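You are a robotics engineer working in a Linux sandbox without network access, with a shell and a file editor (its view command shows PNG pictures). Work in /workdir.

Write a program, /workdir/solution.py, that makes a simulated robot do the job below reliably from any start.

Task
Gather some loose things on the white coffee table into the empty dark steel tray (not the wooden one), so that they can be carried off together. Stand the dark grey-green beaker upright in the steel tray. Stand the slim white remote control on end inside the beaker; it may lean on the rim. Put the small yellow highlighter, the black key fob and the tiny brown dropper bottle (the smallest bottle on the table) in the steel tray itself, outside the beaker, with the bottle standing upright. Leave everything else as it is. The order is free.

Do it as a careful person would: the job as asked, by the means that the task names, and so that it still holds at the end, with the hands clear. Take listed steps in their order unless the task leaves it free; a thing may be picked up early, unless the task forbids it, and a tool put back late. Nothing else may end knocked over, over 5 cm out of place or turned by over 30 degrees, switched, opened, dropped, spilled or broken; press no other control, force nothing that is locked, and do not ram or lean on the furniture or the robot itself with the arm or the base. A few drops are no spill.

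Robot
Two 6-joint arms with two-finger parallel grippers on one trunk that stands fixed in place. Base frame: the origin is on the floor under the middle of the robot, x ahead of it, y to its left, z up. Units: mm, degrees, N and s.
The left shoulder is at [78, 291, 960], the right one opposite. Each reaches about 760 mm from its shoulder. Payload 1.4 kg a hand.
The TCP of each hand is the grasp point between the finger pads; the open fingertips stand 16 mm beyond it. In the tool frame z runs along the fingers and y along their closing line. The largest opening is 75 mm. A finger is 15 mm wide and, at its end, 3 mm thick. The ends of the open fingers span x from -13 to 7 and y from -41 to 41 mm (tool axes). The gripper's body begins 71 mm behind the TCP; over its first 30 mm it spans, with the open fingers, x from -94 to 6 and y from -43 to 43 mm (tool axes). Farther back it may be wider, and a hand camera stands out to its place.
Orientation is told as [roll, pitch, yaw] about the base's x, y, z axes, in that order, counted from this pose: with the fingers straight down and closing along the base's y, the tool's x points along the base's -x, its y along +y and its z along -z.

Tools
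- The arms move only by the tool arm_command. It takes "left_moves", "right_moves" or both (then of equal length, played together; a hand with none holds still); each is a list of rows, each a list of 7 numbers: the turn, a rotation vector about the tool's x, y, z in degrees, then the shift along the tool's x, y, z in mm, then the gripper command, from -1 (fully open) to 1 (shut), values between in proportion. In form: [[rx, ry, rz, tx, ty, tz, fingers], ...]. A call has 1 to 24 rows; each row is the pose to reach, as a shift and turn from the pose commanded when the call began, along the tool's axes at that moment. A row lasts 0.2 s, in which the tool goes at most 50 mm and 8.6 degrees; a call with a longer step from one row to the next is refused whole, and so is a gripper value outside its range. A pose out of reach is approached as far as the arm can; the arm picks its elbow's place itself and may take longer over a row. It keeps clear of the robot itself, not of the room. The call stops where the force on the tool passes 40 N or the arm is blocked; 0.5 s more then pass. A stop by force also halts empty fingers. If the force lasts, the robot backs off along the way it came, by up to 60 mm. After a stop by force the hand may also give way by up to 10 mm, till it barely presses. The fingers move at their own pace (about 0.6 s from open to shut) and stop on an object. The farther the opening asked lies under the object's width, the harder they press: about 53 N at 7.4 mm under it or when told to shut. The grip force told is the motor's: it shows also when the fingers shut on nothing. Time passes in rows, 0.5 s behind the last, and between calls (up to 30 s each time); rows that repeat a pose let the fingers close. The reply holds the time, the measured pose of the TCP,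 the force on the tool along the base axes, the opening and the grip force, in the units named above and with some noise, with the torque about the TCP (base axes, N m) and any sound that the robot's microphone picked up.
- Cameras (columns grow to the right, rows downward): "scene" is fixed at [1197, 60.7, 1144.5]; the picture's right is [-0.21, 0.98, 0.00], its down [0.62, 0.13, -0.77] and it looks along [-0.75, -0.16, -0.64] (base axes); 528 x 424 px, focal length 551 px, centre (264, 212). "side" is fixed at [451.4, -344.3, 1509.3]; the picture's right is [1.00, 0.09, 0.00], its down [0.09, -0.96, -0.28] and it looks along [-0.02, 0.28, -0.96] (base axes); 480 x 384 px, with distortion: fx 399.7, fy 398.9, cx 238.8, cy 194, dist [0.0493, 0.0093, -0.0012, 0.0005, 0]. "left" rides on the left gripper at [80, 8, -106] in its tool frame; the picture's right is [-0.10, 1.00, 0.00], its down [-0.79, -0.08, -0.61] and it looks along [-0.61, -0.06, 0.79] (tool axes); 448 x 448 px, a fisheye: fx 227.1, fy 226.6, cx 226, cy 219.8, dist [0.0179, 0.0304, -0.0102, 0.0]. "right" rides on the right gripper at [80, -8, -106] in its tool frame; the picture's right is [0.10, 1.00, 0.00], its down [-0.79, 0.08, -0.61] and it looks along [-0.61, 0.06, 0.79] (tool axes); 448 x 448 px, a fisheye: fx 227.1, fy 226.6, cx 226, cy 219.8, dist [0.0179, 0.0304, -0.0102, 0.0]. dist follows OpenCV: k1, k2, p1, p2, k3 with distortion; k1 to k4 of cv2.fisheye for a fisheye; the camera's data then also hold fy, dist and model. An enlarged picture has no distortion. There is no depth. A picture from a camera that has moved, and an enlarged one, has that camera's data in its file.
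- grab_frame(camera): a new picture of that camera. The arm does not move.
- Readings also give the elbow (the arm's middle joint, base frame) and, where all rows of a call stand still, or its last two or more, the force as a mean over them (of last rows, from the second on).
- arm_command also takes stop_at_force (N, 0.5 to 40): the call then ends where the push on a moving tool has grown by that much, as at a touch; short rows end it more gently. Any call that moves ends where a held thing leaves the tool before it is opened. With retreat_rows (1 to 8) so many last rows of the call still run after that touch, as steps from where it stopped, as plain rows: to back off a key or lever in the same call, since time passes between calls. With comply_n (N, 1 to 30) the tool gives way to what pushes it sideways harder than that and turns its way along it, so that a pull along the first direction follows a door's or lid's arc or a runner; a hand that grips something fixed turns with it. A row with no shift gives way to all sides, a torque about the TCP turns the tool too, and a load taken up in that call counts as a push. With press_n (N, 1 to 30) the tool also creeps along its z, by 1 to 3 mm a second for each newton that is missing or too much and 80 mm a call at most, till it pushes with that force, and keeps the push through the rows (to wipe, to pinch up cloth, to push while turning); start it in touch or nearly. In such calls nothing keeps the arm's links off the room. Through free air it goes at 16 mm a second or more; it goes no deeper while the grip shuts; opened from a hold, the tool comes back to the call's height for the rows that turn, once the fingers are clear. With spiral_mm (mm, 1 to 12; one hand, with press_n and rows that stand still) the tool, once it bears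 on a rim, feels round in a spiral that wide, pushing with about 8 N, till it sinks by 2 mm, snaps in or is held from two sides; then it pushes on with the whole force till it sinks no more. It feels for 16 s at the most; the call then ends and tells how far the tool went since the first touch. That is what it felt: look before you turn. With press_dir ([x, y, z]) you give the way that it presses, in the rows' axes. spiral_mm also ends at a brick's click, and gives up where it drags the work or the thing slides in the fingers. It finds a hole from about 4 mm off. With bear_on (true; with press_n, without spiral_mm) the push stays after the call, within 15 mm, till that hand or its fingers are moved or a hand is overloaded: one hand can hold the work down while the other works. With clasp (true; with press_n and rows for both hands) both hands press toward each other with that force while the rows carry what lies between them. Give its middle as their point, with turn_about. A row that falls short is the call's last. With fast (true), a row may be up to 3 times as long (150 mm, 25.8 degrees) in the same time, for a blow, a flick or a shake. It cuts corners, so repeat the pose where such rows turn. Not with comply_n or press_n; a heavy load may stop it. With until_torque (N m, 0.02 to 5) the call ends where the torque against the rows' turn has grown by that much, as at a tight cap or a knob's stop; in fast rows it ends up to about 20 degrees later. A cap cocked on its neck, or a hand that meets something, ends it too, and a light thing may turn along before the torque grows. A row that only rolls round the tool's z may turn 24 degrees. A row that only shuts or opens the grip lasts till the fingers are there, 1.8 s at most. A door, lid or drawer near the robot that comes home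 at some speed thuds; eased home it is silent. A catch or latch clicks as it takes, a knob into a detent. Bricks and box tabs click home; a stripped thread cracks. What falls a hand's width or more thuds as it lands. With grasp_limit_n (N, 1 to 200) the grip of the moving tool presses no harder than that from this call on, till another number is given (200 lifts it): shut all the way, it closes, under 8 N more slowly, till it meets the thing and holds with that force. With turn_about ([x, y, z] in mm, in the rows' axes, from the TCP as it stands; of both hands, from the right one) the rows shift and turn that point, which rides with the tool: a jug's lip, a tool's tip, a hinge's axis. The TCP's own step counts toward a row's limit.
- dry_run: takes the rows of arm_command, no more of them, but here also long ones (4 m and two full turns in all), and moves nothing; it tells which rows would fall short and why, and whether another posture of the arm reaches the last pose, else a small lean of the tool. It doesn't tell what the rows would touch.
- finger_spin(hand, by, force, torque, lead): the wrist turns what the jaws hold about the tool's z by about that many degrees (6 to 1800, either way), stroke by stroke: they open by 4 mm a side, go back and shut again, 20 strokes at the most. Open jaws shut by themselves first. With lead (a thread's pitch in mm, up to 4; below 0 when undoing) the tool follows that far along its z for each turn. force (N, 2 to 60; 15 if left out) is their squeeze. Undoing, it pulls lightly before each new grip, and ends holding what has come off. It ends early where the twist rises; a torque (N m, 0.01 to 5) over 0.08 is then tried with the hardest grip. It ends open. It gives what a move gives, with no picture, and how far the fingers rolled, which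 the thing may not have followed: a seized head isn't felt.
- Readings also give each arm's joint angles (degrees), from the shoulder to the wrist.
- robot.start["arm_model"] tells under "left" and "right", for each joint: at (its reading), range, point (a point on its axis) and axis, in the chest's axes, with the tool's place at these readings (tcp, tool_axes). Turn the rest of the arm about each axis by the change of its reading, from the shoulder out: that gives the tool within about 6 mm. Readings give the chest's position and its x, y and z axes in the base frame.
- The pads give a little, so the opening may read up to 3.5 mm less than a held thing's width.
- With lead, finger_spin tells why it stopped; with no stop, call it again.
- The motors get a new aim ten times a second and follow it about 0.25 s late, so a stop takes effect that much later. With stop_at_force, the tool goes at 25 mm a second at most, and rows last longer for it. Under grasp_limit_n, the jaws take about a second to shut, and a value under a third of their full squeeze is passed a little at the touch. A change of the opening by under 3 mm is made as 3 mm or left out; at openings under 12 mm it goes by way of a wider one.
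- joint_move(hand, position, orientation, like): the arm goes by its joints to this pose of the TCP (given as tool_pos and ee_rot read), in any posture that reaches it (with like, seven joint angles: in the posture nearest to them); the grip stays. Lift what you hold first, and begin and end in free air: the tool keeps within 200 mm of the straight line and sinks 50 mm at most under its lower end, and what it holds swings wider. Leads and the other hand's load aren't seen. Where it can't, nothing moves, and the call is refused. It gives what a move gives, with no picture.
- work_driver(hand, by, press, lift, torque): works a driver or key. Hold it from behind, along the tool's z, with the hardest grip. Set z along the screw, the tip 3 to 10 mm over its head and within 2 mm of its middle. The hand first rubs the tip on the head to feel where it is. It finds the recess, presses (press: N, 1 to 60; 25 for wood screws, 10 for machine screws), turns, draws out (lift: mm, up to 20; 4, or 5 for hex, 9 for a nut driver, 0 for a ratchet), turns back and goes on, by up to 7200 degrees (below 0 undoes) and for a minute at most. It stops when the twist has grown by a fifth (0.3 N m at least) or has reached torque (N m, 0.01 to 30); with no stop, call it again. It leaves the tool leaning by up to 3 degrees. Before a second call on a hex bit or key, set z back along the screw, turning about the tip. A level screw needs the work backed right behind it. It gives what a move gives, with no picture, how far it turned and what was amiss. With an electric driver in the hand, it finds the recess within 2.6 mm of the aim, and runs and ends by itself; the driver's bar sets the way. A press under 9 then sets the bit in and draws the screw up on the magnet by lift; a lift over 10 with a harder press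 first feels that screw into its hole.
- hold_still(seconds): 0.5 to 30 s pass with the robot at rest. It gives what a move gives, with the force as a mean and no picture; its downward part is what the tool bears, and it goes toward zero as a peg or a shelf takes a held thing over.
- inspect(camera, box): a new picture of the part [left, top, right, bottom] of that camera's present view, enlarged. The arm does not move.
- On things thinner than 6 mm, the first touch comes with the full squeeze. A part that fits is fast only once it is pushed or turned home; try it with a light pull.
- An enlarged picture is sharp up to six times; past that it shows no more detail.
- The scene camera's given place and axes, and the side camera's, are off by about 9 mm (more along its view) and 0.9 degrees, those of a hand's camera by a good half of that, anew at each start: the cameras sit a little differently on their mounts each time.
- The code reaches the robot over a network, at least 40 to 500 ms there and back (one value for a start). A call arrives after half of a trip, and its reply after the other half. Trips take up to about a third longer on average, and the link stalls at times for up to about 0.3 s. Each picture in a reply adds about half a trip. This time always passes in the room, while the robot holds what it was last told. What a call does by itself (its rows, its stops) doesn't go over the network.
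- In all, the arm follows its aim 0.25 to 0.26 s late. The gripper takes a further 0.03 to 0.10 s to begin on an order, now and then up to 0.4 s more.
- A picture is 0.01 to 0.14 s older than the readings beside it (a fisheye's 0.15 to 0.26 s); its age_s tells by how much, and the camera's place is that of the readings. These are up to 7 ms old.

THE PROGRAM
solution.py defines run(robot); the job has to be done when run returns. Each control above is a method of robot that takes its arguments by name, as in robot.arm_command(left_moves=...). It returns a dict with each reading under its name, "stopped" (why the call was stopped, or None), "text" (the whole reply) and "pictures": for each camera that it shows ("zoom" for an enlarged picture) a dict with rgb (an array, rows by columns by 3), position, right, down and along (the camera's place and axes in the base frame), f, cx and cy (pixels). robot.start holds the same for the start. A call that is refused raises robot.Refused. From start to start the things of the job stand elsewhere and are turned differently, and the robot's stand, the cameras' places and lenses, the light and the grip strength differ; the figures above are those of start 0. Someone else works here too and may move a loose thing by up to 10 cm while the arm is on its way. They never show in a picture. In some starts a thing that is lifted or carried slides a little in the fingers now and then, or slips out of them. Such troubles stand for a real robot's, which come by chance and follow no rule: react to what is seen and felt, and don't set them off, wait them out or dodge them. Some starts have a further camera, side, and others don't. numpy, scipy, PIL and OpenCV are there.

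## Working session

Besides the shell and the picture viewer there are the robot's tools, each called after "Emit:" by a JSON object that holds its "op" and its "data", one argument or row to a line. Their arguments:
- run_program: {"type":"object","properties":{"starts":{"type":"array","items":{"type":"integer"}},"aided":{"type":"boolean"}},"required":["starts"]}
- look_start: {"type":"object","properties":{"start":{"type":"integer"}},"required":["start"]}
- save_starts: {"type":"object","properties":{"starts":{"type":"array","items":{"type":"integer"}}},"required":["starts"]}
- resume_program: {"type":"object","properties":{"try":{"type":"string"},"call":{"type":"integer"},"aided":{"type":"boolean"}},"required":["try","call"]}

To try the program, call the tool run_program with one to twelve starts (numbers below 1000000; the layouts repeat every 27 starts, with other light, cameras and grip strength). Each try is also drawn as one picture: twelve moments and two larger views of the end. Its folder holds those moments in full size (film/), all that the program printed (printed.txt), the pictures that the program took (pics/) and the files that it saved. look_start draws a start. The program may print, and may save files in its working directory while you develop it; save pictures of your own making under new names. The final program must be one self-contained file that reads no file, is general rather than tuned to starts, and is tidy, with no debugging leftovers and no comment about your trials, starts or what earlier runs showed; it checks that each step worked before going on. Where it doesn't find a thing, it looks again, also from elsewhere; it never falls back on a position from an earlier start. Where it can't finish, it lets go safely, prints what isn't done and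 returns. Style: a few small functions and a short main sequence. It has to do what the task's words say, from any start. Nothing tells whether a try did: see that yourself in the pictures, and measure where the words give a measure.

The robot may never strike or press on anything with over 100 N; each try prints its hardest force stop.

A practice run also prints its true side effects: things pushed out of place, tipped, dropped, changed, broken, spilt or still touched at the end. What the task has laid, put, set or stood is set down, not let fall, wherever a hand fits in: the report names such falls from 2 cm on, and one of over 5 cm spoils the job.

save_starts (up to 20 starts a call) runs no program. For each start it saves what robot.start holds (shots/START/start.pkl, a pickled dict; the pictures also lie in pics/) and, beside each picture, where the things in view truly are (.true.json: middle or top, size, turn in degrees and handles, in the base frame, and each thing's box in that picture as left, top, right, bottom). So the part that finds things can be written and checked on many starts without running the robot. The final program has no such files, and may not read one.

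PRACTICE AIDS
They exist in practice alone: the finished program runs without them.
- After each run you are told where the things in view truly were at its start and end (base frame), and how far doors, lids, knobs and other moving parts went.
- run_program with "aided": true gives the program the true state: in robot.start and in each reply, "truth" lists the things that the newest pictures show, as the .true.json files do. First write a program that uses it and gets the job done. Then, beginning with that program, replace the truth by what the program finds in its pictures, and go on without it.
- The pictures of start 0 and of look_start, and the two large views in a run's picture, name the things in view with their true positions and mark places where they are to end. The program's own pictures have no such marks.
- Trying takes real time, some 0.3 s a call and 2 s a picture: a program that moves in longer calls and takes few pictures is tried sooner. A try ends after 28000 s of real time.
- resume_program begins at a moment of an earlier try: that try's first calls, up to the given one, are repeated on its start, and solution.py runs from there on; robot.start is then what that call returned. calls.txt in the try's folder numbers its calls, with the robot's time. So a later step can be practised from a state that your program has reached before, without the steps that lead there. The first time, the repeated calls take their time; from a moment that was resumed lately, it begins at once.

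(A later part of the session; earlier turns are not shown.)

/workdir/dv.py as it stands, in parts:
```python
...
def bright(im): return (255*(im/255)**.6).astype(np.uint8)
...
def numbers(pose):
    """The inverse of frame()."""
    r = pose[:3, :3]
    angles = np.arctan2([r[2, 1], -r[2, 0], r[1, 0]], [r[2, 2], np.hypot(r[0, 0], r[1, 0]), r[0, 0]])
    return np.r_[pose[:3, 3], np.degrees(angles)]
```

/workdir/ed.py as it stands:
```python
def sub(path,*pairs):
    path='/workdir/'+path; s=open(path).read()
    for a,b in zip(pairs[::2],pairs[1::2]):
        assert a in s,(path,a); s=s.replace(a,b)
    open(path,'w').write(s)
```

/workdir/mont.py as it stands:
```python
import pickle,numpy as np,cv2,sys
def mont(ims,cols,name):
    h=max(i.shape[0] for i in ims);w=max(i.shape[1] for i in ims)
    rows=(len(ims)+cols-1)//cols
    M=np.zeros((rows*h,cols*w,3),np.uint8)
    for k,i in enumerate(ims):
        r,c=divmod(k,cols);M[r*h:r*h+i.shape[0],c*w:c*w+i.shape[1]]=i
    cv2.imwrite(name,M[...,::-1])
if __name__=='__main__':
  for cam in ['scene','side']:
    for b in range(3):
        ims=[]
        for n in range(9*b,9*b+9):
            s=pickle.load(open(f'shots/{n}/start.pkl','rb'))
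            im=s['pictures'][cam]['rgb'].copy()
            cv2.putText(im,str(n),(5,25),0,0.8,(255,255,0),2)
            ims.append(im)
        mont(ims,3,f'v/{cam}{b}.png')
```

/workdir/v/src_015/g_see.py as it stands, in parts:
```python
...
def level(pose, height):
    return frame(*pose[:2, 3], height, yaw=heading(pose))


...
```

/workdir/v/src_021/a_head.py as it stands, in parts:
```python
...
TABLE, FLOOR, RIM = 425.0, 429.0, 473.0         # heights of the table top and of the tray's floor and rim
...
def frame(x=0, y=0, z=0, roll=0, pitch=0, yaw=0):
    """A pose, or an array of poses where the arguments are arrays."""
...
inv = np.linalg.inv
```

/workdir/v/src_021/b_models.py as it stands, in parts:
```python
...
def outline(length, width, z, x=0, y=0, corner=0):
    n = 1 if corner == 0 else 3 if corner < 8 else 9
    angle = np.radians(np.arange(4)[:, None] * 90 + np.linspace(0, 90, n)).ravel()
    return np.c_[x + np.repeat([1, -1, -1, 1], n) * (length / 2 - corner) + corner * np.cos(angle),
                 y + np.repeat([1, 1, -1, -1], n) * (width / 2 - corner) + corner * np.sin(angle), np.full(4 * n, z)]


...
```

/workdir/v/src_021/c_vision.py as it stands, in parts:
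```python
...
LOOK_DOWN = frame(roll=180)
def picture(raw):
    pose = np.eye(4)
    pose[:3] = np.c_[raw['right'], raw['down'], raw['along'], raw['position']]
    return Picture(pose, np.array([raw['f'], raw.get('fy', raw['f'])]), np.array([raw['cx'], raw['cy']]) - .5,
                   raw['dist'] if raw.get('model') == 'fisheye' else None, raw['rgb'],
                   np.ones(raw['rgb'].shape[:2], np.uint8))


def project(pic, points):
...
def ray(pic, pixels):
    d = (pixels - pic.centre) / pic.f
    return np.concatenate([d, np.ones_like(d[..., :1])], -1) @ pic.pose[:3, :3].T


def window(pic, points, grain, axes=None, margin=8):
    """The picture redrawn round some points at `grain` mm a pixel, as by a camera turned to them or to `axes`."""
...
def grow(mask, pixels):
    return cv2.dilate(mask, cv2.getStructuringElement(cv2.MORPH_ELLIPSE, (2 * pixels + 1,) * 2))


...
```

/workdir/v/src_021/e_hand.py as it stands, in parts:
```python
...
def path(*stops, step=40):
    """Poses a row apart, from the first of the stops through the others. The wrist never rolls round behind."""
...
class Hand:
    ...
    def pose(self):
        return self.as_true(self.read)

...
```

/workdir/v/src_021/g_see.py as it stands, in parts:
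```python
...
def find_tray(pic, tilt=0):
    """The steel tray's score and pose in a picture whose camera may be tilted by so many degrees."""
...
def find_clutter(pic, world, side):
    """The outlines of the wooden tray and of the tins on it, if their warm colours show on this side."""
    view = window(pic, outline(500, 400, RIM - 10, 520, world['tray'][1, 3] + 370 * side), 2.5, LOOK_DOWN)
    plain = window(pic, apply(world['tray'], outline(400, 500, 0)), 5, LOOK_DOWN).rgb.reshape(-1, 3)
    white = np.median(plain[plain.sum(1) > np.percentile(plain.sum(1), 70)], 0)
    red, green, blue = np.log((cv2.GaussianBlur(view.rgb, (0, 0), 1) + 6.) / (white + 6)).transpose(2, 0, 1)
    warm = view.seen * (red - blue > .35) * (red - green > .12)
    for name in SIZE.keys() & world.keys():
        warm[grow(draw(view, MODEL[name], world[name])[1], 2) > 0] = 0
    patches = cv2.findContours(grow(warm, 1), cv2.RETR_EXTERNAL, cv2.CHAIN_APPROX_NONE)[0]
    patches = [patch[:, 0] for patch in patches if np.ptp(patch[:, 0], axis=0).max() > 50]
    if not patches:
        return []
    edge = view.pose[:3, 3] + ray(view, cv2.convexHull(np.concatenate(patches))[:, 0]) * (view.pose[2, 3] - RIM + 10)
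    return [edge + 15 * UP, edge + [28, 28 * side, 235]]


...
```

View /workdir/runs/022_start128/film.png

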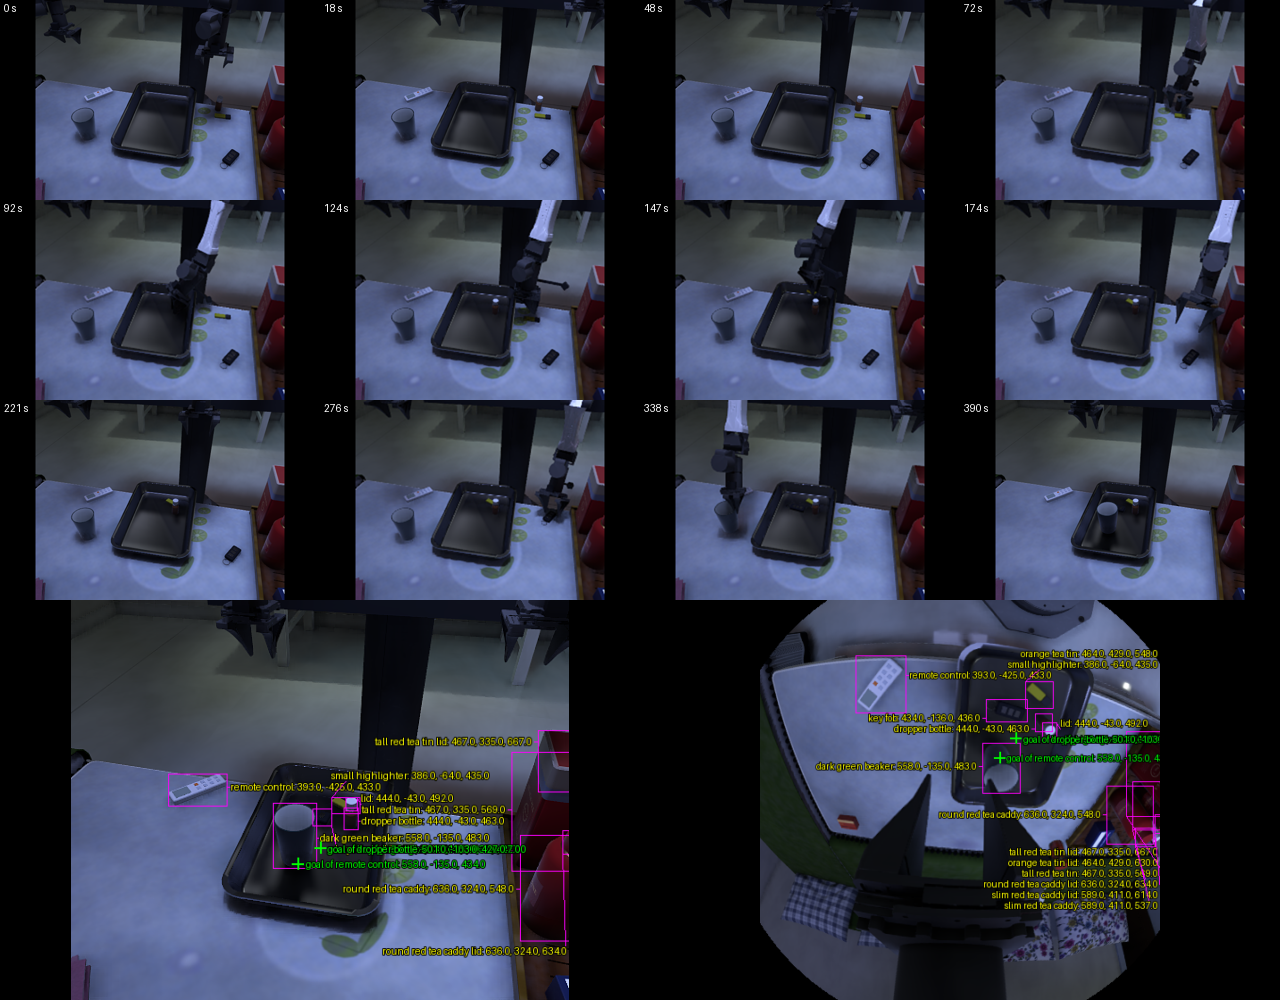

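```bash
cd /workdir; ls runs/022_start128 runs/022_start128/pics | head -90 | tr '\n' ' '; echo; sed -n 1,6p runs/022_start128/calls.txt | cut -c1-300; tail -30 runs/022_start128/calls.txt | cut -c1-200
```

```text
runs/022_start128: calls.txt film film.png pics printed.txt solution.py  runs/022_start128/pics: 000_left.json 000_left.png 000_right.json 000_right.png 000_scene.json 000_scene.png 000_side.json 000_side.png 001_scene.json 001_scene.png 003_zoom.json 003_zoom.png 005_zoom.json 005_zoom.png 013_right.json 013_right.png 014_scene.json 014_scene.png 016_zoom.json 016_zoom.png 019_zoom.json 019_zoom.png 021_zoom.json 021_zoom.png 024_zoom.json 024_zoom.png 031_left.json 031_left.png 032_scene.json 032_scene.png 034_zoom.json 034_zoom.png 037_zoom.json 037_zoom.png 039_zoom.json 039_zoom.png 045_zoom.json 045_zoom.png 059_zoom.json 059_zoom.png 064_scene.json 064_scene.png 066_zoom.json 066_zoom.png 084_zoom.json 084_zoom.png 091_zoom.json 091_zoom.png 097_zoom.json 097_zoom.png 121_zoom.json 121_zoom.png 126_scene.json 126_scene.png 128_zoom.json 128_zoom.png 146_zoom.json 146_zoom.png 153_zoom.json 153_zoom.png 182_zoom.json 182_zoom.png 187_left.json 187_left.png 188_scene.json 188_scene.png 190_zoom.json 190_zoom.png 192_zoom.json 192_zoom.png 194_zoom.json 194_zoom.png 199_zoom.json 199_zoom.png 219_zoom.json 219_zoom.png 224_zoom.json 224_zoom.png 241_scene.json 241_scene.png 259_zoom.json 
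1 0.1 s grab_frame
2 1.9 s hold_still
3 2.0 s inspect
4 4.1 s hold_still
5 4.2 s inspect
6 8.3 s arm_command
264 355.7 s arm_command
265 356.5 s arm_command
266 357.3 s arm_command
267 358.2 s arm_command
268 359.0 s arm_command
269 359.8 s arm_command
270 360.6 s arm_command
271 361.4 s arm_command
272 362.2 s arm_command
273 363.1 s arm_command
274 364.1 s arm_command
275 365.9 s arm_command
276 367.0 s arm_command
277 368.1 s hold_still
278 368.2 s inspect
279 373.5 s arm_command
280 374.3 s arm_command
281 375.4 s hold_still
282 375.5 s grab_frame
283 378.8 s grab_frame
284 380.7 s hold_still
285 380.8 s inspect
286 383.9 s hold_still
287 384.0 s inspect
288 386.1 s hold_still
289 386.2 s inspect
290 388.0 s hold_still
291 388.1 s inspect
292 389.8 s hold_still
293 389.9 s inspect
```

```bash
cd /workdir && cat dv.py | head -60; cat tr.py; python3 t5.py 20 47 74 101 128
```

```text
# dev helpers: loads the src parts into this namespace
import glob,pickle,time,sys,os
for _f in sorted(glob.glob('/workdir/src/[a-y]_*.py')): exec(compile(open(_f).read(),_f,'exec'))
from mont import mont
np.set_printoptions(precision=1,suppress=True,linewidth=200)
NAME={'remote':'remote control','fob':'key fob','highlighter':'small highlighter','bottle':'dropper bottle','beaker':'dark green beaker','tray':'steel tray'}
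def true_pose(T,k):
    t=[t for t in T if t['name']==NAME[k] and 'centre' in t][0]
    if k=='tray': return frame(*t['centre'][:2],RIM,yaw=(t['yaw']+180)%180-90)
    P=frame(*t['centre'][:2],t['foot_top_z'][0]+SIZE[k][2]/2,yaw=t['yaw'] if k not in('bottle','beaker') else 0)
    return P@frame(-12) if k=='fob' else P
def bright(im): return (255*(im/255)**.6).astype(np.uint8)
def overlay(pic,model,T,im,col=(255,0,0)):
    for pts0,c,marks in model:
        for pts in [pts0]+[f[0] for f in marks]:
            cv2.polylines(im,[cv2.convexHull((project(pic,apply(T,pts)).clip(-1e4,1e4)*16).astype(np.int32))],True,col,1,cv2.LINE_AA,4)
def hand_of(r,h): return frame(*r[h+'_tool_pos'],*r[h+'_ee_rot'])
def pics(pat):
    for f in sorted(glob.glob(pat)):
        last={}
        for tag,r in pickle.load(open(f,'rb')):
            last={**last,**r}
            if tag!='start':
                for c,p in r.get('pictures',{}).items(): yield f.split('/')[1],tag,picture(p),last
def numbers(pose):
    """The inverse of frame()."""
    r = pose[:3, :3]
    angles = np.arctan2([r[2, 1], -r[2, 0], r[1, 0]], [r[2, 2], np.hypot(r[0, 0], r[1, 0]), r[0, 0]])
    return np.r_[pose[:3, 3], np.degrees(angles)]


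import json,glob,pickle
def truth(n):
    T={}
    for f in glob.glob(f'shots/{n}/pics/*.true.json'):
        for t in json.load(open(f))['things']:
            T[t['name']+('_top' if 'top' in t else '')]=t
    return T
if __name__=='__main__':
  names=set()
  for n in range(40):
    T=truth(n); names|=set(T)
    s=pickle.load(open(f'shots/{n}/start.pkl','rb'))
    print(n,' | '.join(f"{k[:6]} {T[k]['centre'][0]:.0f},{T[k]['centre'][1]:.0f},{T[k]['foot_top_z'][0]:.0f} {T[k]['yaw']:.0f}" for k in ['steel tray','dark green beaker','remote control','small highlighter','key fob','dropper bottle','tall red tea tin'] if k in T))
  print(names)
  for n in range(40):
    T=truth(n)
    s=pickle.load(open(f'shots/{n}/start.pkl','rb'))
    print(n,[T[k]['size'] for k in ['steel tray','dark green beaker','remote control','small highlighter','key fob','dropper bottle'] if k in T], s['left_tool_pos'],s['right_tool_pos'],s['chest position'])
20: Lbot:tray(7) Lhig:tray(13) Lfob:near(12) Lfob:tray(20) Rbea:tray(5) Rrem:hand(8) Rrem:in_b(5)  OK 3
47: Lbot:tray(7) Lhig:tray(14) Lfob:near(43) Lfob:tray(27) Rbea:tray(6) Rrem:hand(7) Rrem:in_b(5)  OK 3
74: Lbot:tray(7) Lhig:tray(12) Lfob:near(9) Lfob:tray(11) Rbea:tray(5) Rrem:hand(8) Rrem:in_b(5)  OK 4
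101: Lbot:tray(7) Lhig:tray(14) Lfob:near(9) Lfob:tray(20) Rbea:tray(5) Rrem:hand(8) Rrem:in_b(5)  OK 4
128: Lbot:tray(8) Lhig:tray(16) Lfob:near(42) Lfob:tray(24) Rbea:tray(6) Rrem:hand(8) Rrem:in_b(5)  OK 3
```

View /workdir/runs/022_start128/pics/282_right.png

```text
The path /workdir/runs/022_start128/pics/282_right.png does not exist. Please provide a valid path.
```

```bash
cd /workdir && ls runs/022_start128/pics/*.png | xargs -n1 basename | tr '\n' ' '; cat mont.py; cat > rp.py <<'E'
# raw pictures of a run
from dv import *
import json
from PIL import Image
def raw(path):
    j=json.load(open(path.replace('.png','.json'))); j['rgb']=np.array(Image.open(path).convert('RGB')); return j
if __name__=='__main__':
    run=sys.argv[1]; ims=[]
    for a in sys.argv[2:]:
        for f in sorted(glob.glob(f'runs/{run}*/pics/{a}_*.png')):
            im=bright(np.array(Image.open(f).convert('RGB')))
            if 'scene' not in f: im=im[::-1,::-1]
            im=cv2.resize(im,(448,448)); cv2.putText(im,os.path.basename(f),(2,16),0,.6,(255,255,0),1); ims.append(im)
    mont(ims,min(3,len(ims)),'v/a.jpg')
E
cat runs/022_start128/pics/013_right.json
```

```text
000_left.png 000_right.png 000_scene.png 000_side.png 001_scene.png 003_zoom.png 005_zoom.png 013_right.png 014_scene.png 016_zoom.png 019_zoom.png 021_zoom.png 024_zoom.png 031_left.png 032_scene.png 034_zoom.png 037_zoom.png 039_zoom.png 045_zoom.png 059_zoom.png 064_scene.png 066_zoom.png 084_zoom.png 091_zoom.png 097_zoom.png 121_zoom.png 126_scene.png 128_zoom.png 146_zoom.png 153_zoom.png 182_zoom.png 187_left.png 188_scene.png 190_zoom.png 192_zoom.png 194_zoom.png 199_zoom.png 219_zoom.png 224_zoom.png 241_scene.png 259_zoom.png 267_zoom.png 284_zoom.png 288_scene.png 290_zoom.png 311_zoom.png 315_right.png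 316_scene.png 318_zoom.png 320_zoom.png 322_zoom.png 324_zoom.png 326_zoom.png import pickle,numpy as np,cv2,sys
def mont(ims,cols,name):
    h=max(i.shape[0] for i in ims);w=max(i.shape[1] for i in ims)
    rows=(len(ims)+cols-1)//cols
    M=np.zeros((rows*h,cols*w,3),np.uint8)
    for k,i in enumerate(ims):
        r,c=divmod(k,cols);M[r*h:r*h+i.shape[0],c*w:c*w+i.shape[1]]=i
    cv2.imwrite(name,M[...,::-1])
if __name__=='__main__':
  for cam in ['scene','side']:
    for b in range(3):
        ims=[]
        for n in range(9*b,9*b+9):
            s=pickle.load(open(f'shots/{n}/start.pkl','rb'))
            im=s['pictures'][cam]['rgb'].copy()
            cv2.putText(im,str(n),(5,25),0,0.8,(255,255,0),2)
            ims.append(im)
        mont(ims,3,f'v/{cam}{b}.png')
{"position": [281.3, -250.8, 887.8], "right": [-0.0942, 0.9956, -0.0066], "down": [0.7326, 0.0739, 0.6766], "along": [0.6741, 0.059, -0.7363], "f": 227.1, "cx": 226.0, "cy": 219.8, "fy": 226.6, "dist": [0.0179, 0.0304, -0.0102, 0.0], "model": "fisheye", "age_s": 0.241}
```

```bash
cd /workdir && python3 rp.py 022_start128 013 016 019 021 024 315
```

```text
(no output)
```

View /workdir/v/a.jpg

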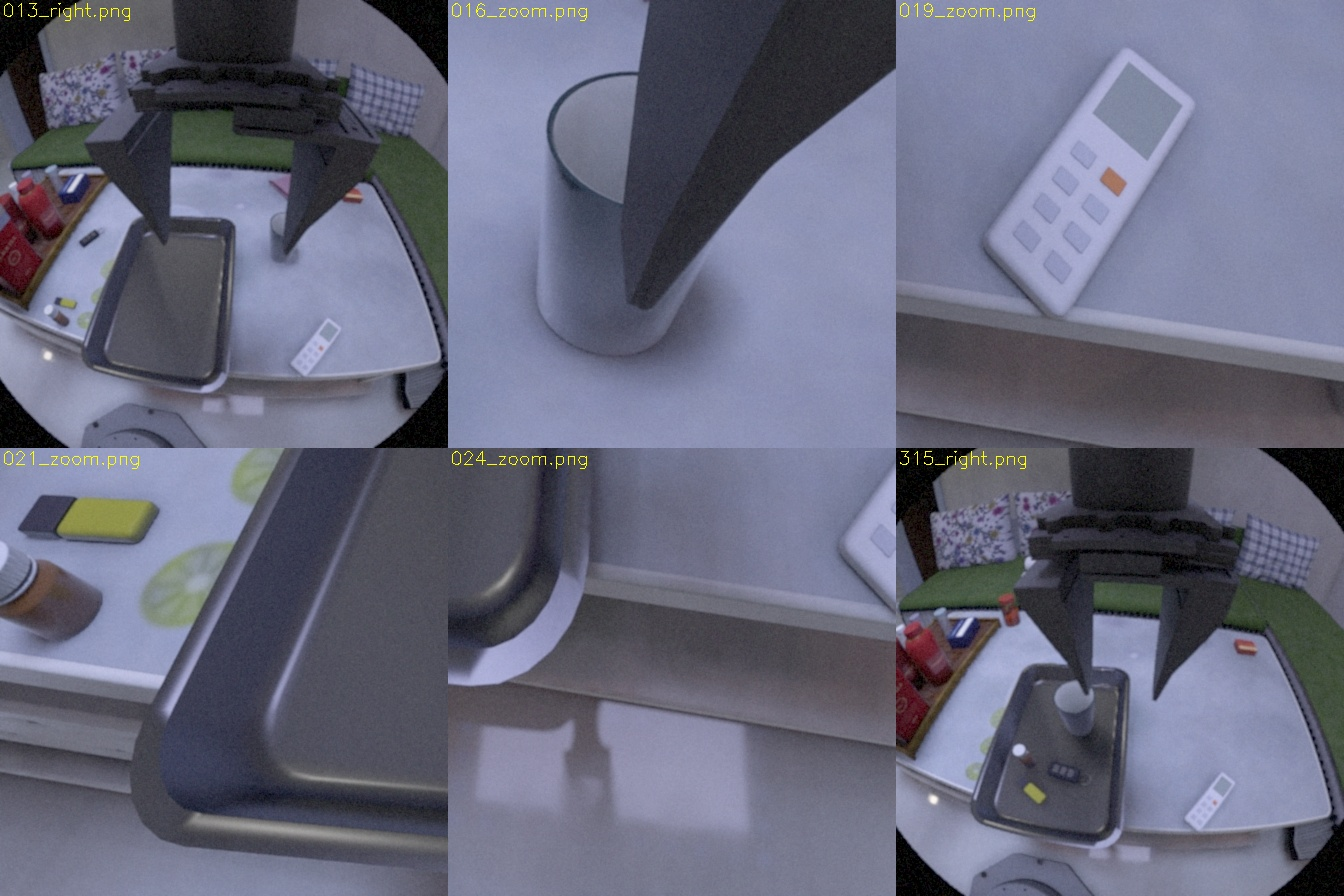

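```bash
cd /workdir && cat > t31.py <<'E'
from rp import *
ims=[]
for f,side in (('013_right',-1),('315_right',-1),('031_left',1),('187_left',1)):
    pic=picture(raw(f'runs/022_start128/pics/{f}.png')); cv2.circle(pic.seen, tuple(pic.centre.astype(int)), 340, 0, 200)
    s,seen=find_tray(pic,4); tray=frame(501,-103,RIM,yaw=1)
    pic=pic._replace(pose=tray@inv(seen)@pic.pose)
    w={'tray':tray}
    c=find_clutter(pic,w,side); print(f,s,numbers(seen),[ (x.min(0),x.max(0)) for x in c])
    view = window(pic, outline(500, 400, RIM - 10, 520, w['tray'][1, 3] + 370 * side), 2.5, LOOK_DOWN)
    im=bright(view.rgb).copy()
    if c: cv2.polylines(im,[project(view,c[0]).astype(np.int32)],True,(255,255,0))
    ims.append(cv2.resize(im,None,fx=2,fy=2))
mont(ims,2,'v/a.jpg')
E
python3 t31.py
```

```text
013_right 0.5591360463581041 [ 496.2 -112.   466.5   -2.3    0.5    0.8] [(array([ 300., -503.,  478.]), array([ 322.5, -353. ,  478. ])), (array([ 328., -531.,  698.]), array([ 350.5, -381. ,  698. ]))]
315_right 0.48162333944376223 [ 496.5 -110.7  467.6   -1.8    0.1    0.8] [(array([ 307.5, -493. ,  478. ]), array([ 327.5, -345.5,  478. ])), (array([ 335.5, -521. ,  698. ]), array([ 355.5, -373.5,  698. ]))]
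031_left 0.5201535618628467 [501.6 -98.2 480.7  -0.5   0.4   4.6] [(array([370., 252., 478.]), array([787.5, 487. , 478. ])), (array([398., 280., 698.]), array([815.5, 515. , 698. ]))]
187_left 0.5072496355039795 [ 499.6 -103.2  481.3   -0.8    0.4    4.2] [(array([367.5, 252. , 478. ]), array([785., 487., 478.])), (array([395.5, 280. , 698. ]), array([813., 515., 698.]))]
```

View /workdir/v/a.jpg

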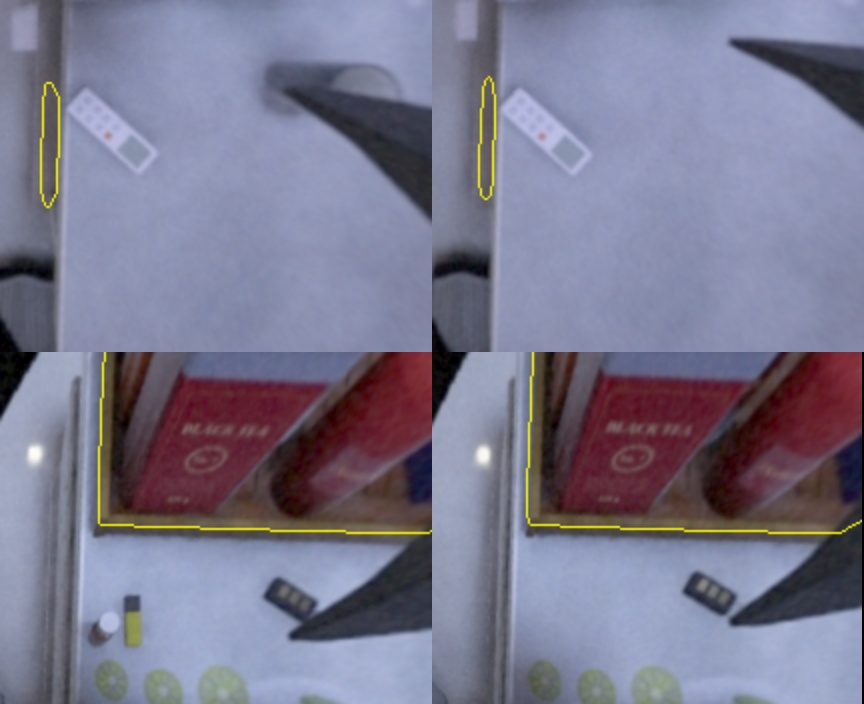

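View /workdir/runs/022_start125/film.png

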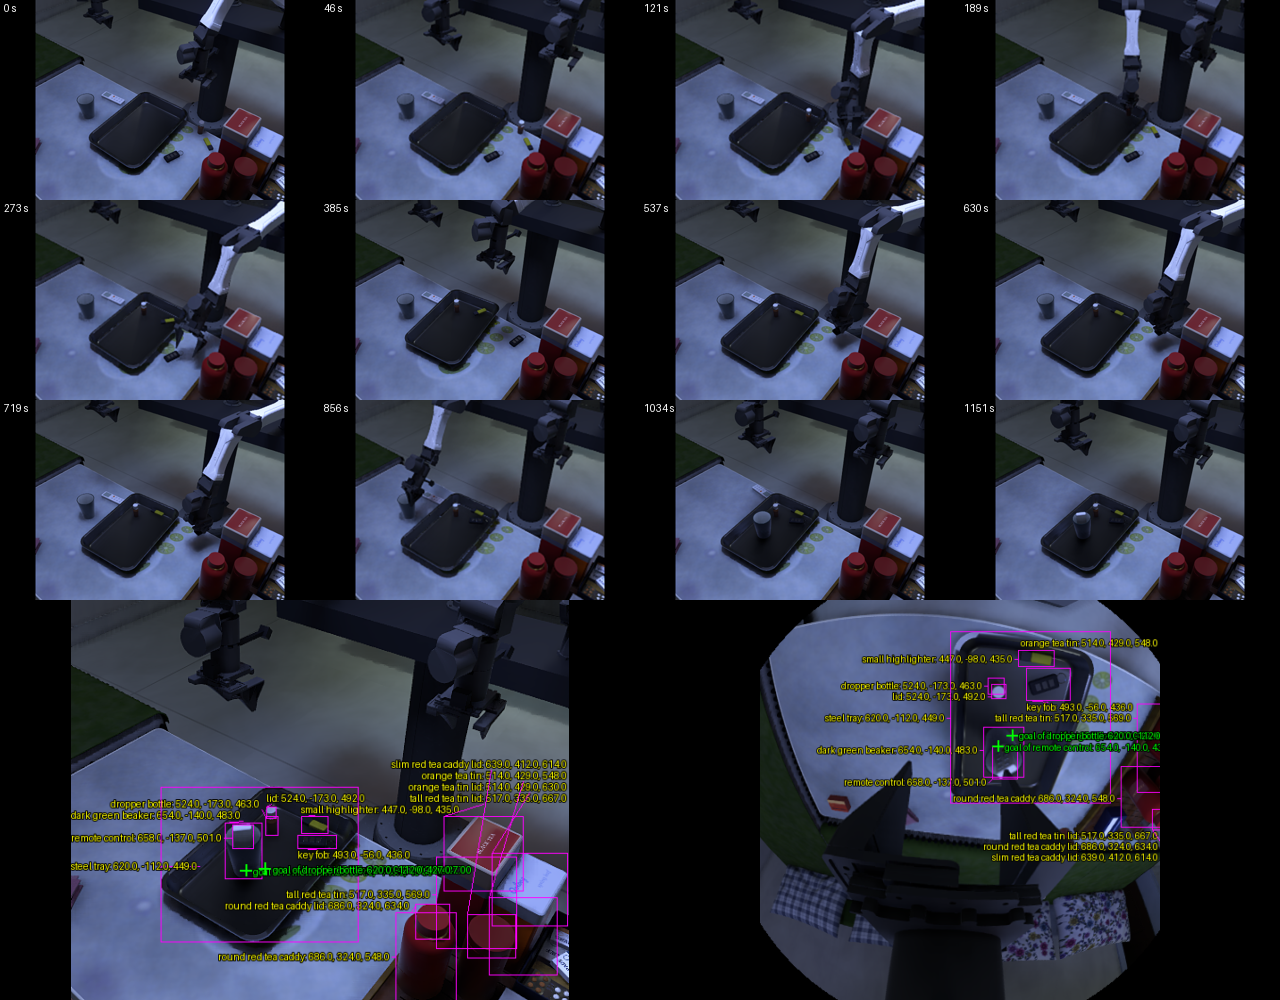

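```bash
cd /workdir && for r in 122 125 130; do ls runs/022_start$r/pics/*.png | xargs -n1 basename | sed -e 's/.png//' -e 's/_zoom//' -e 's/_scene/S/' -e 's/_left/L/' -e 's/_right/R/' | tr '\n' ' '; echo; echo; done
```

```text
000L 000R 000S 000_side 001S 003 006 014R 015S 017 020 022 025 028 030 033 041L 042S 044 047 049 056 069 073S 075 097 103 116 121S 123 145 151 177 183 200S 215 225 240 245S 247 267 273 290 292S 294 314 318 337R 338S 340 342 344 346 348 354 370 376 378 385 387 423R 424S 426 428 430 432 434 436 

000L 000R 000S 000_side 001S 003 005 013R 014S 016 019 021 024 026 029 031 034 044L 045S 047 050 052 058 073 077S 079 097 104 127L 128S 130 132 134 140 148 162 164S 166 185 193 211S 229 235 251 258 277 285 308S 329L 330S 332 334 336 338 342 350 353 357 365 379 385R 386S 388 390 392 394 396 402 426S 448 452 466S 489 495 509 511S 513 536 540 555 557S 559 578 583 597 600S 602 623 627 641 644S 646 667 672 695L 696S 698 700 702 706 724S 742 750 765 768S 770 791 796 817R 818S 820 822 824 826 828 834 849 854S 856 871 876 901R 902S 904 906 908 910 912 916 932 938 940 946 948 988R 989S 991 993 995 997 999 

000L 000R 000S 000_side 001S 003 005 013R 014S 016 019 021 024 027 029 037L 038S 040 043 045 052 065 069S 071 093 100 104 124 127S 129 152 158 177 183L 184S 186 188 190 195 217L 218S 220 222 224 226 233 262S 286 295 312 316S 318 344 351 366 372 374 378 380 418R 419S 421 423 425 427 429 431 433 
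```

```bash
cd /workdir && python3 - <<'E'
from rp import *
ims=[]
for run,ids in (('130','158 177 190 195 217 233'),('128','153 182 194 199 219 224')):
    for a in ids.split():
        f=glob.glob(f'runs/022_start{run}/pics/{a}_*.png')[0]
        im=bright(np.array(Image.open(f).convert('RGB')))[::-1,::-1]
        im=cv2.resize(im,(260,260)); cv2.putText(im,run+' '+a,(2,16),0,.6,(255,255,0),1); ims.append(im)
mont(ims,6,'v/a.jpg')
E
```

```text
(no output)
```

View /workdir/v/a.jpg

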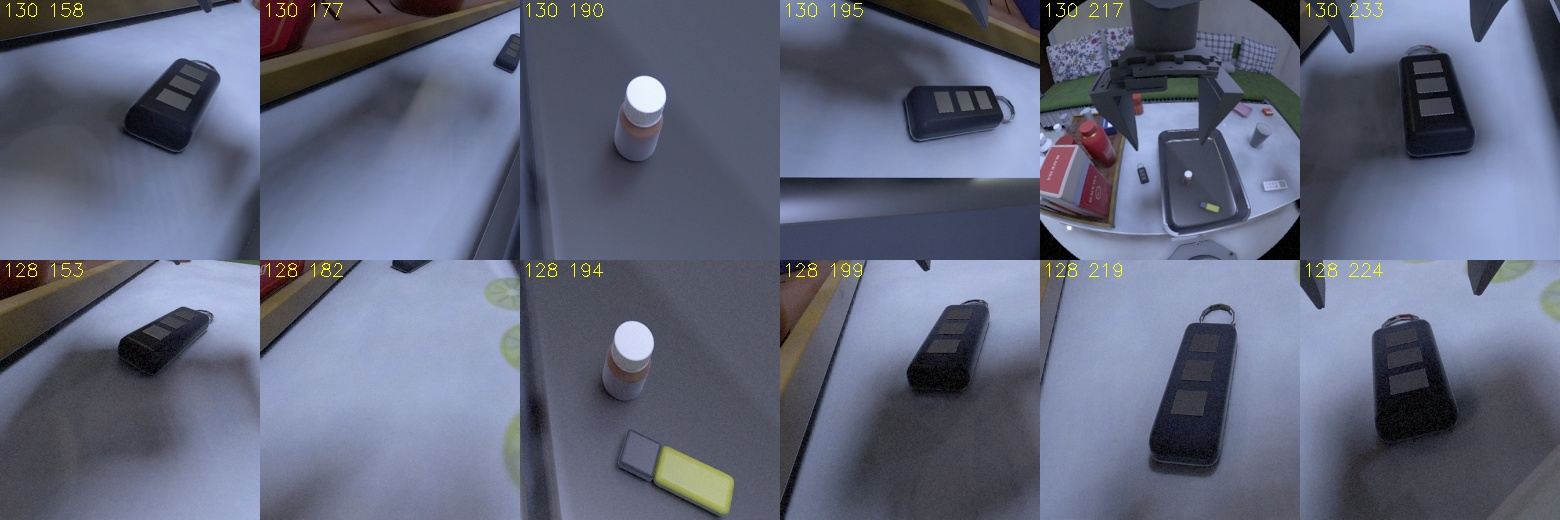

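```bash
cd /workdir && python3 - <<'E'
from ed import sub
sub('src/g_see.py','''    warm = view.seen * (red - blue > .35) * (red - green > .12)
''','''    warm = view.seen * (red - blue > .35) * (red - green > .12)
''','''    patches = cv2.findContours(grow(warm, 1), cv2.RETR_EXTERNAL, cv2.CHAIN_APPROX_NONE)[0]
    patches = [patch[:, 0] for patch in patches if np.ptp(patch[:, 0], axis=0).max() > 50]
    if not patches:
        return []
    edge = view.pose[:3, 3] + ray(view, cv2.convexHull(np.concatenate(patches))[:, 0]) * (view.pose[2, 3] - RIM + 10)
''','''    patches = cv2.connectedComponents(grow(warm, 1))[1]
    tins = np.flatnonzero(np.bincount(patches[warm * (red - green > .7) > 0]) > 600)
    if not len(tins):
        return []
    hull = cv2.convexHull(np.argwhere(np.isin(patches, tins).T).astype(np.int32))[:, 0]
    edge = view.pose[:3, 3] + ray(view, hull) * (view.pose[2, 3] - RIM + 10)
''','''if their warm colours show on this side."""''','''if their brown and red show on this side."""''')
E
cat > t31.py <<'E'
from rp import *
ims=[]
fs=[f for f in sorted(glob.glob('runs/0[12]*/pics/*_left.png')+glob.glob('runs/0[12]*/pics/*_right.png')) if '000_' not in f and f[5:8]>='014']
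seen_=set(); 
for f in fs:
    key=(f.split('/')[1][4:],f[-8:])
    if key in seen_: continue
    side=1 if 'left' in f else -1
    r=raw(f)
    if r['position'][2]<800: continue
    pic=picture(r); cv2.circle(pic.seen, tuple(pic.centre.astype(int)), 340, 0, 200)
    s,seen=find_tray(pic,4)
    if s<.33: continue
    seen_.add(key)
    tray=level(seen,RIM); pic=pic._replace(pose=tray@inv(seen)@pic.pose)
    w={'tray':tray}; c=find_clutter(pic,w,side)
    view = window(pic, outline(500, 400, RIM - 10, 520, w['tray'][1, 3] + 370 * side), 2.5, LOOK_DOWN)
    im=bright(view.rgb).copy()
    if c: cv2.polylines(im,[project(view,c[0]).astype(np.int32)],True,(255,255,0))
    cv2.putText(im,key[0][6:],(2,16),0,.6,(255,255,0),1)
    if side>0 or c: ims.append(im)
print(len(seen_)); mont(ims,7,'v/a.jpg')
E
time python3 t31.py
```

```text
34
real	1m52.770s
user	2m16.449s
sys	0m0.907s
```

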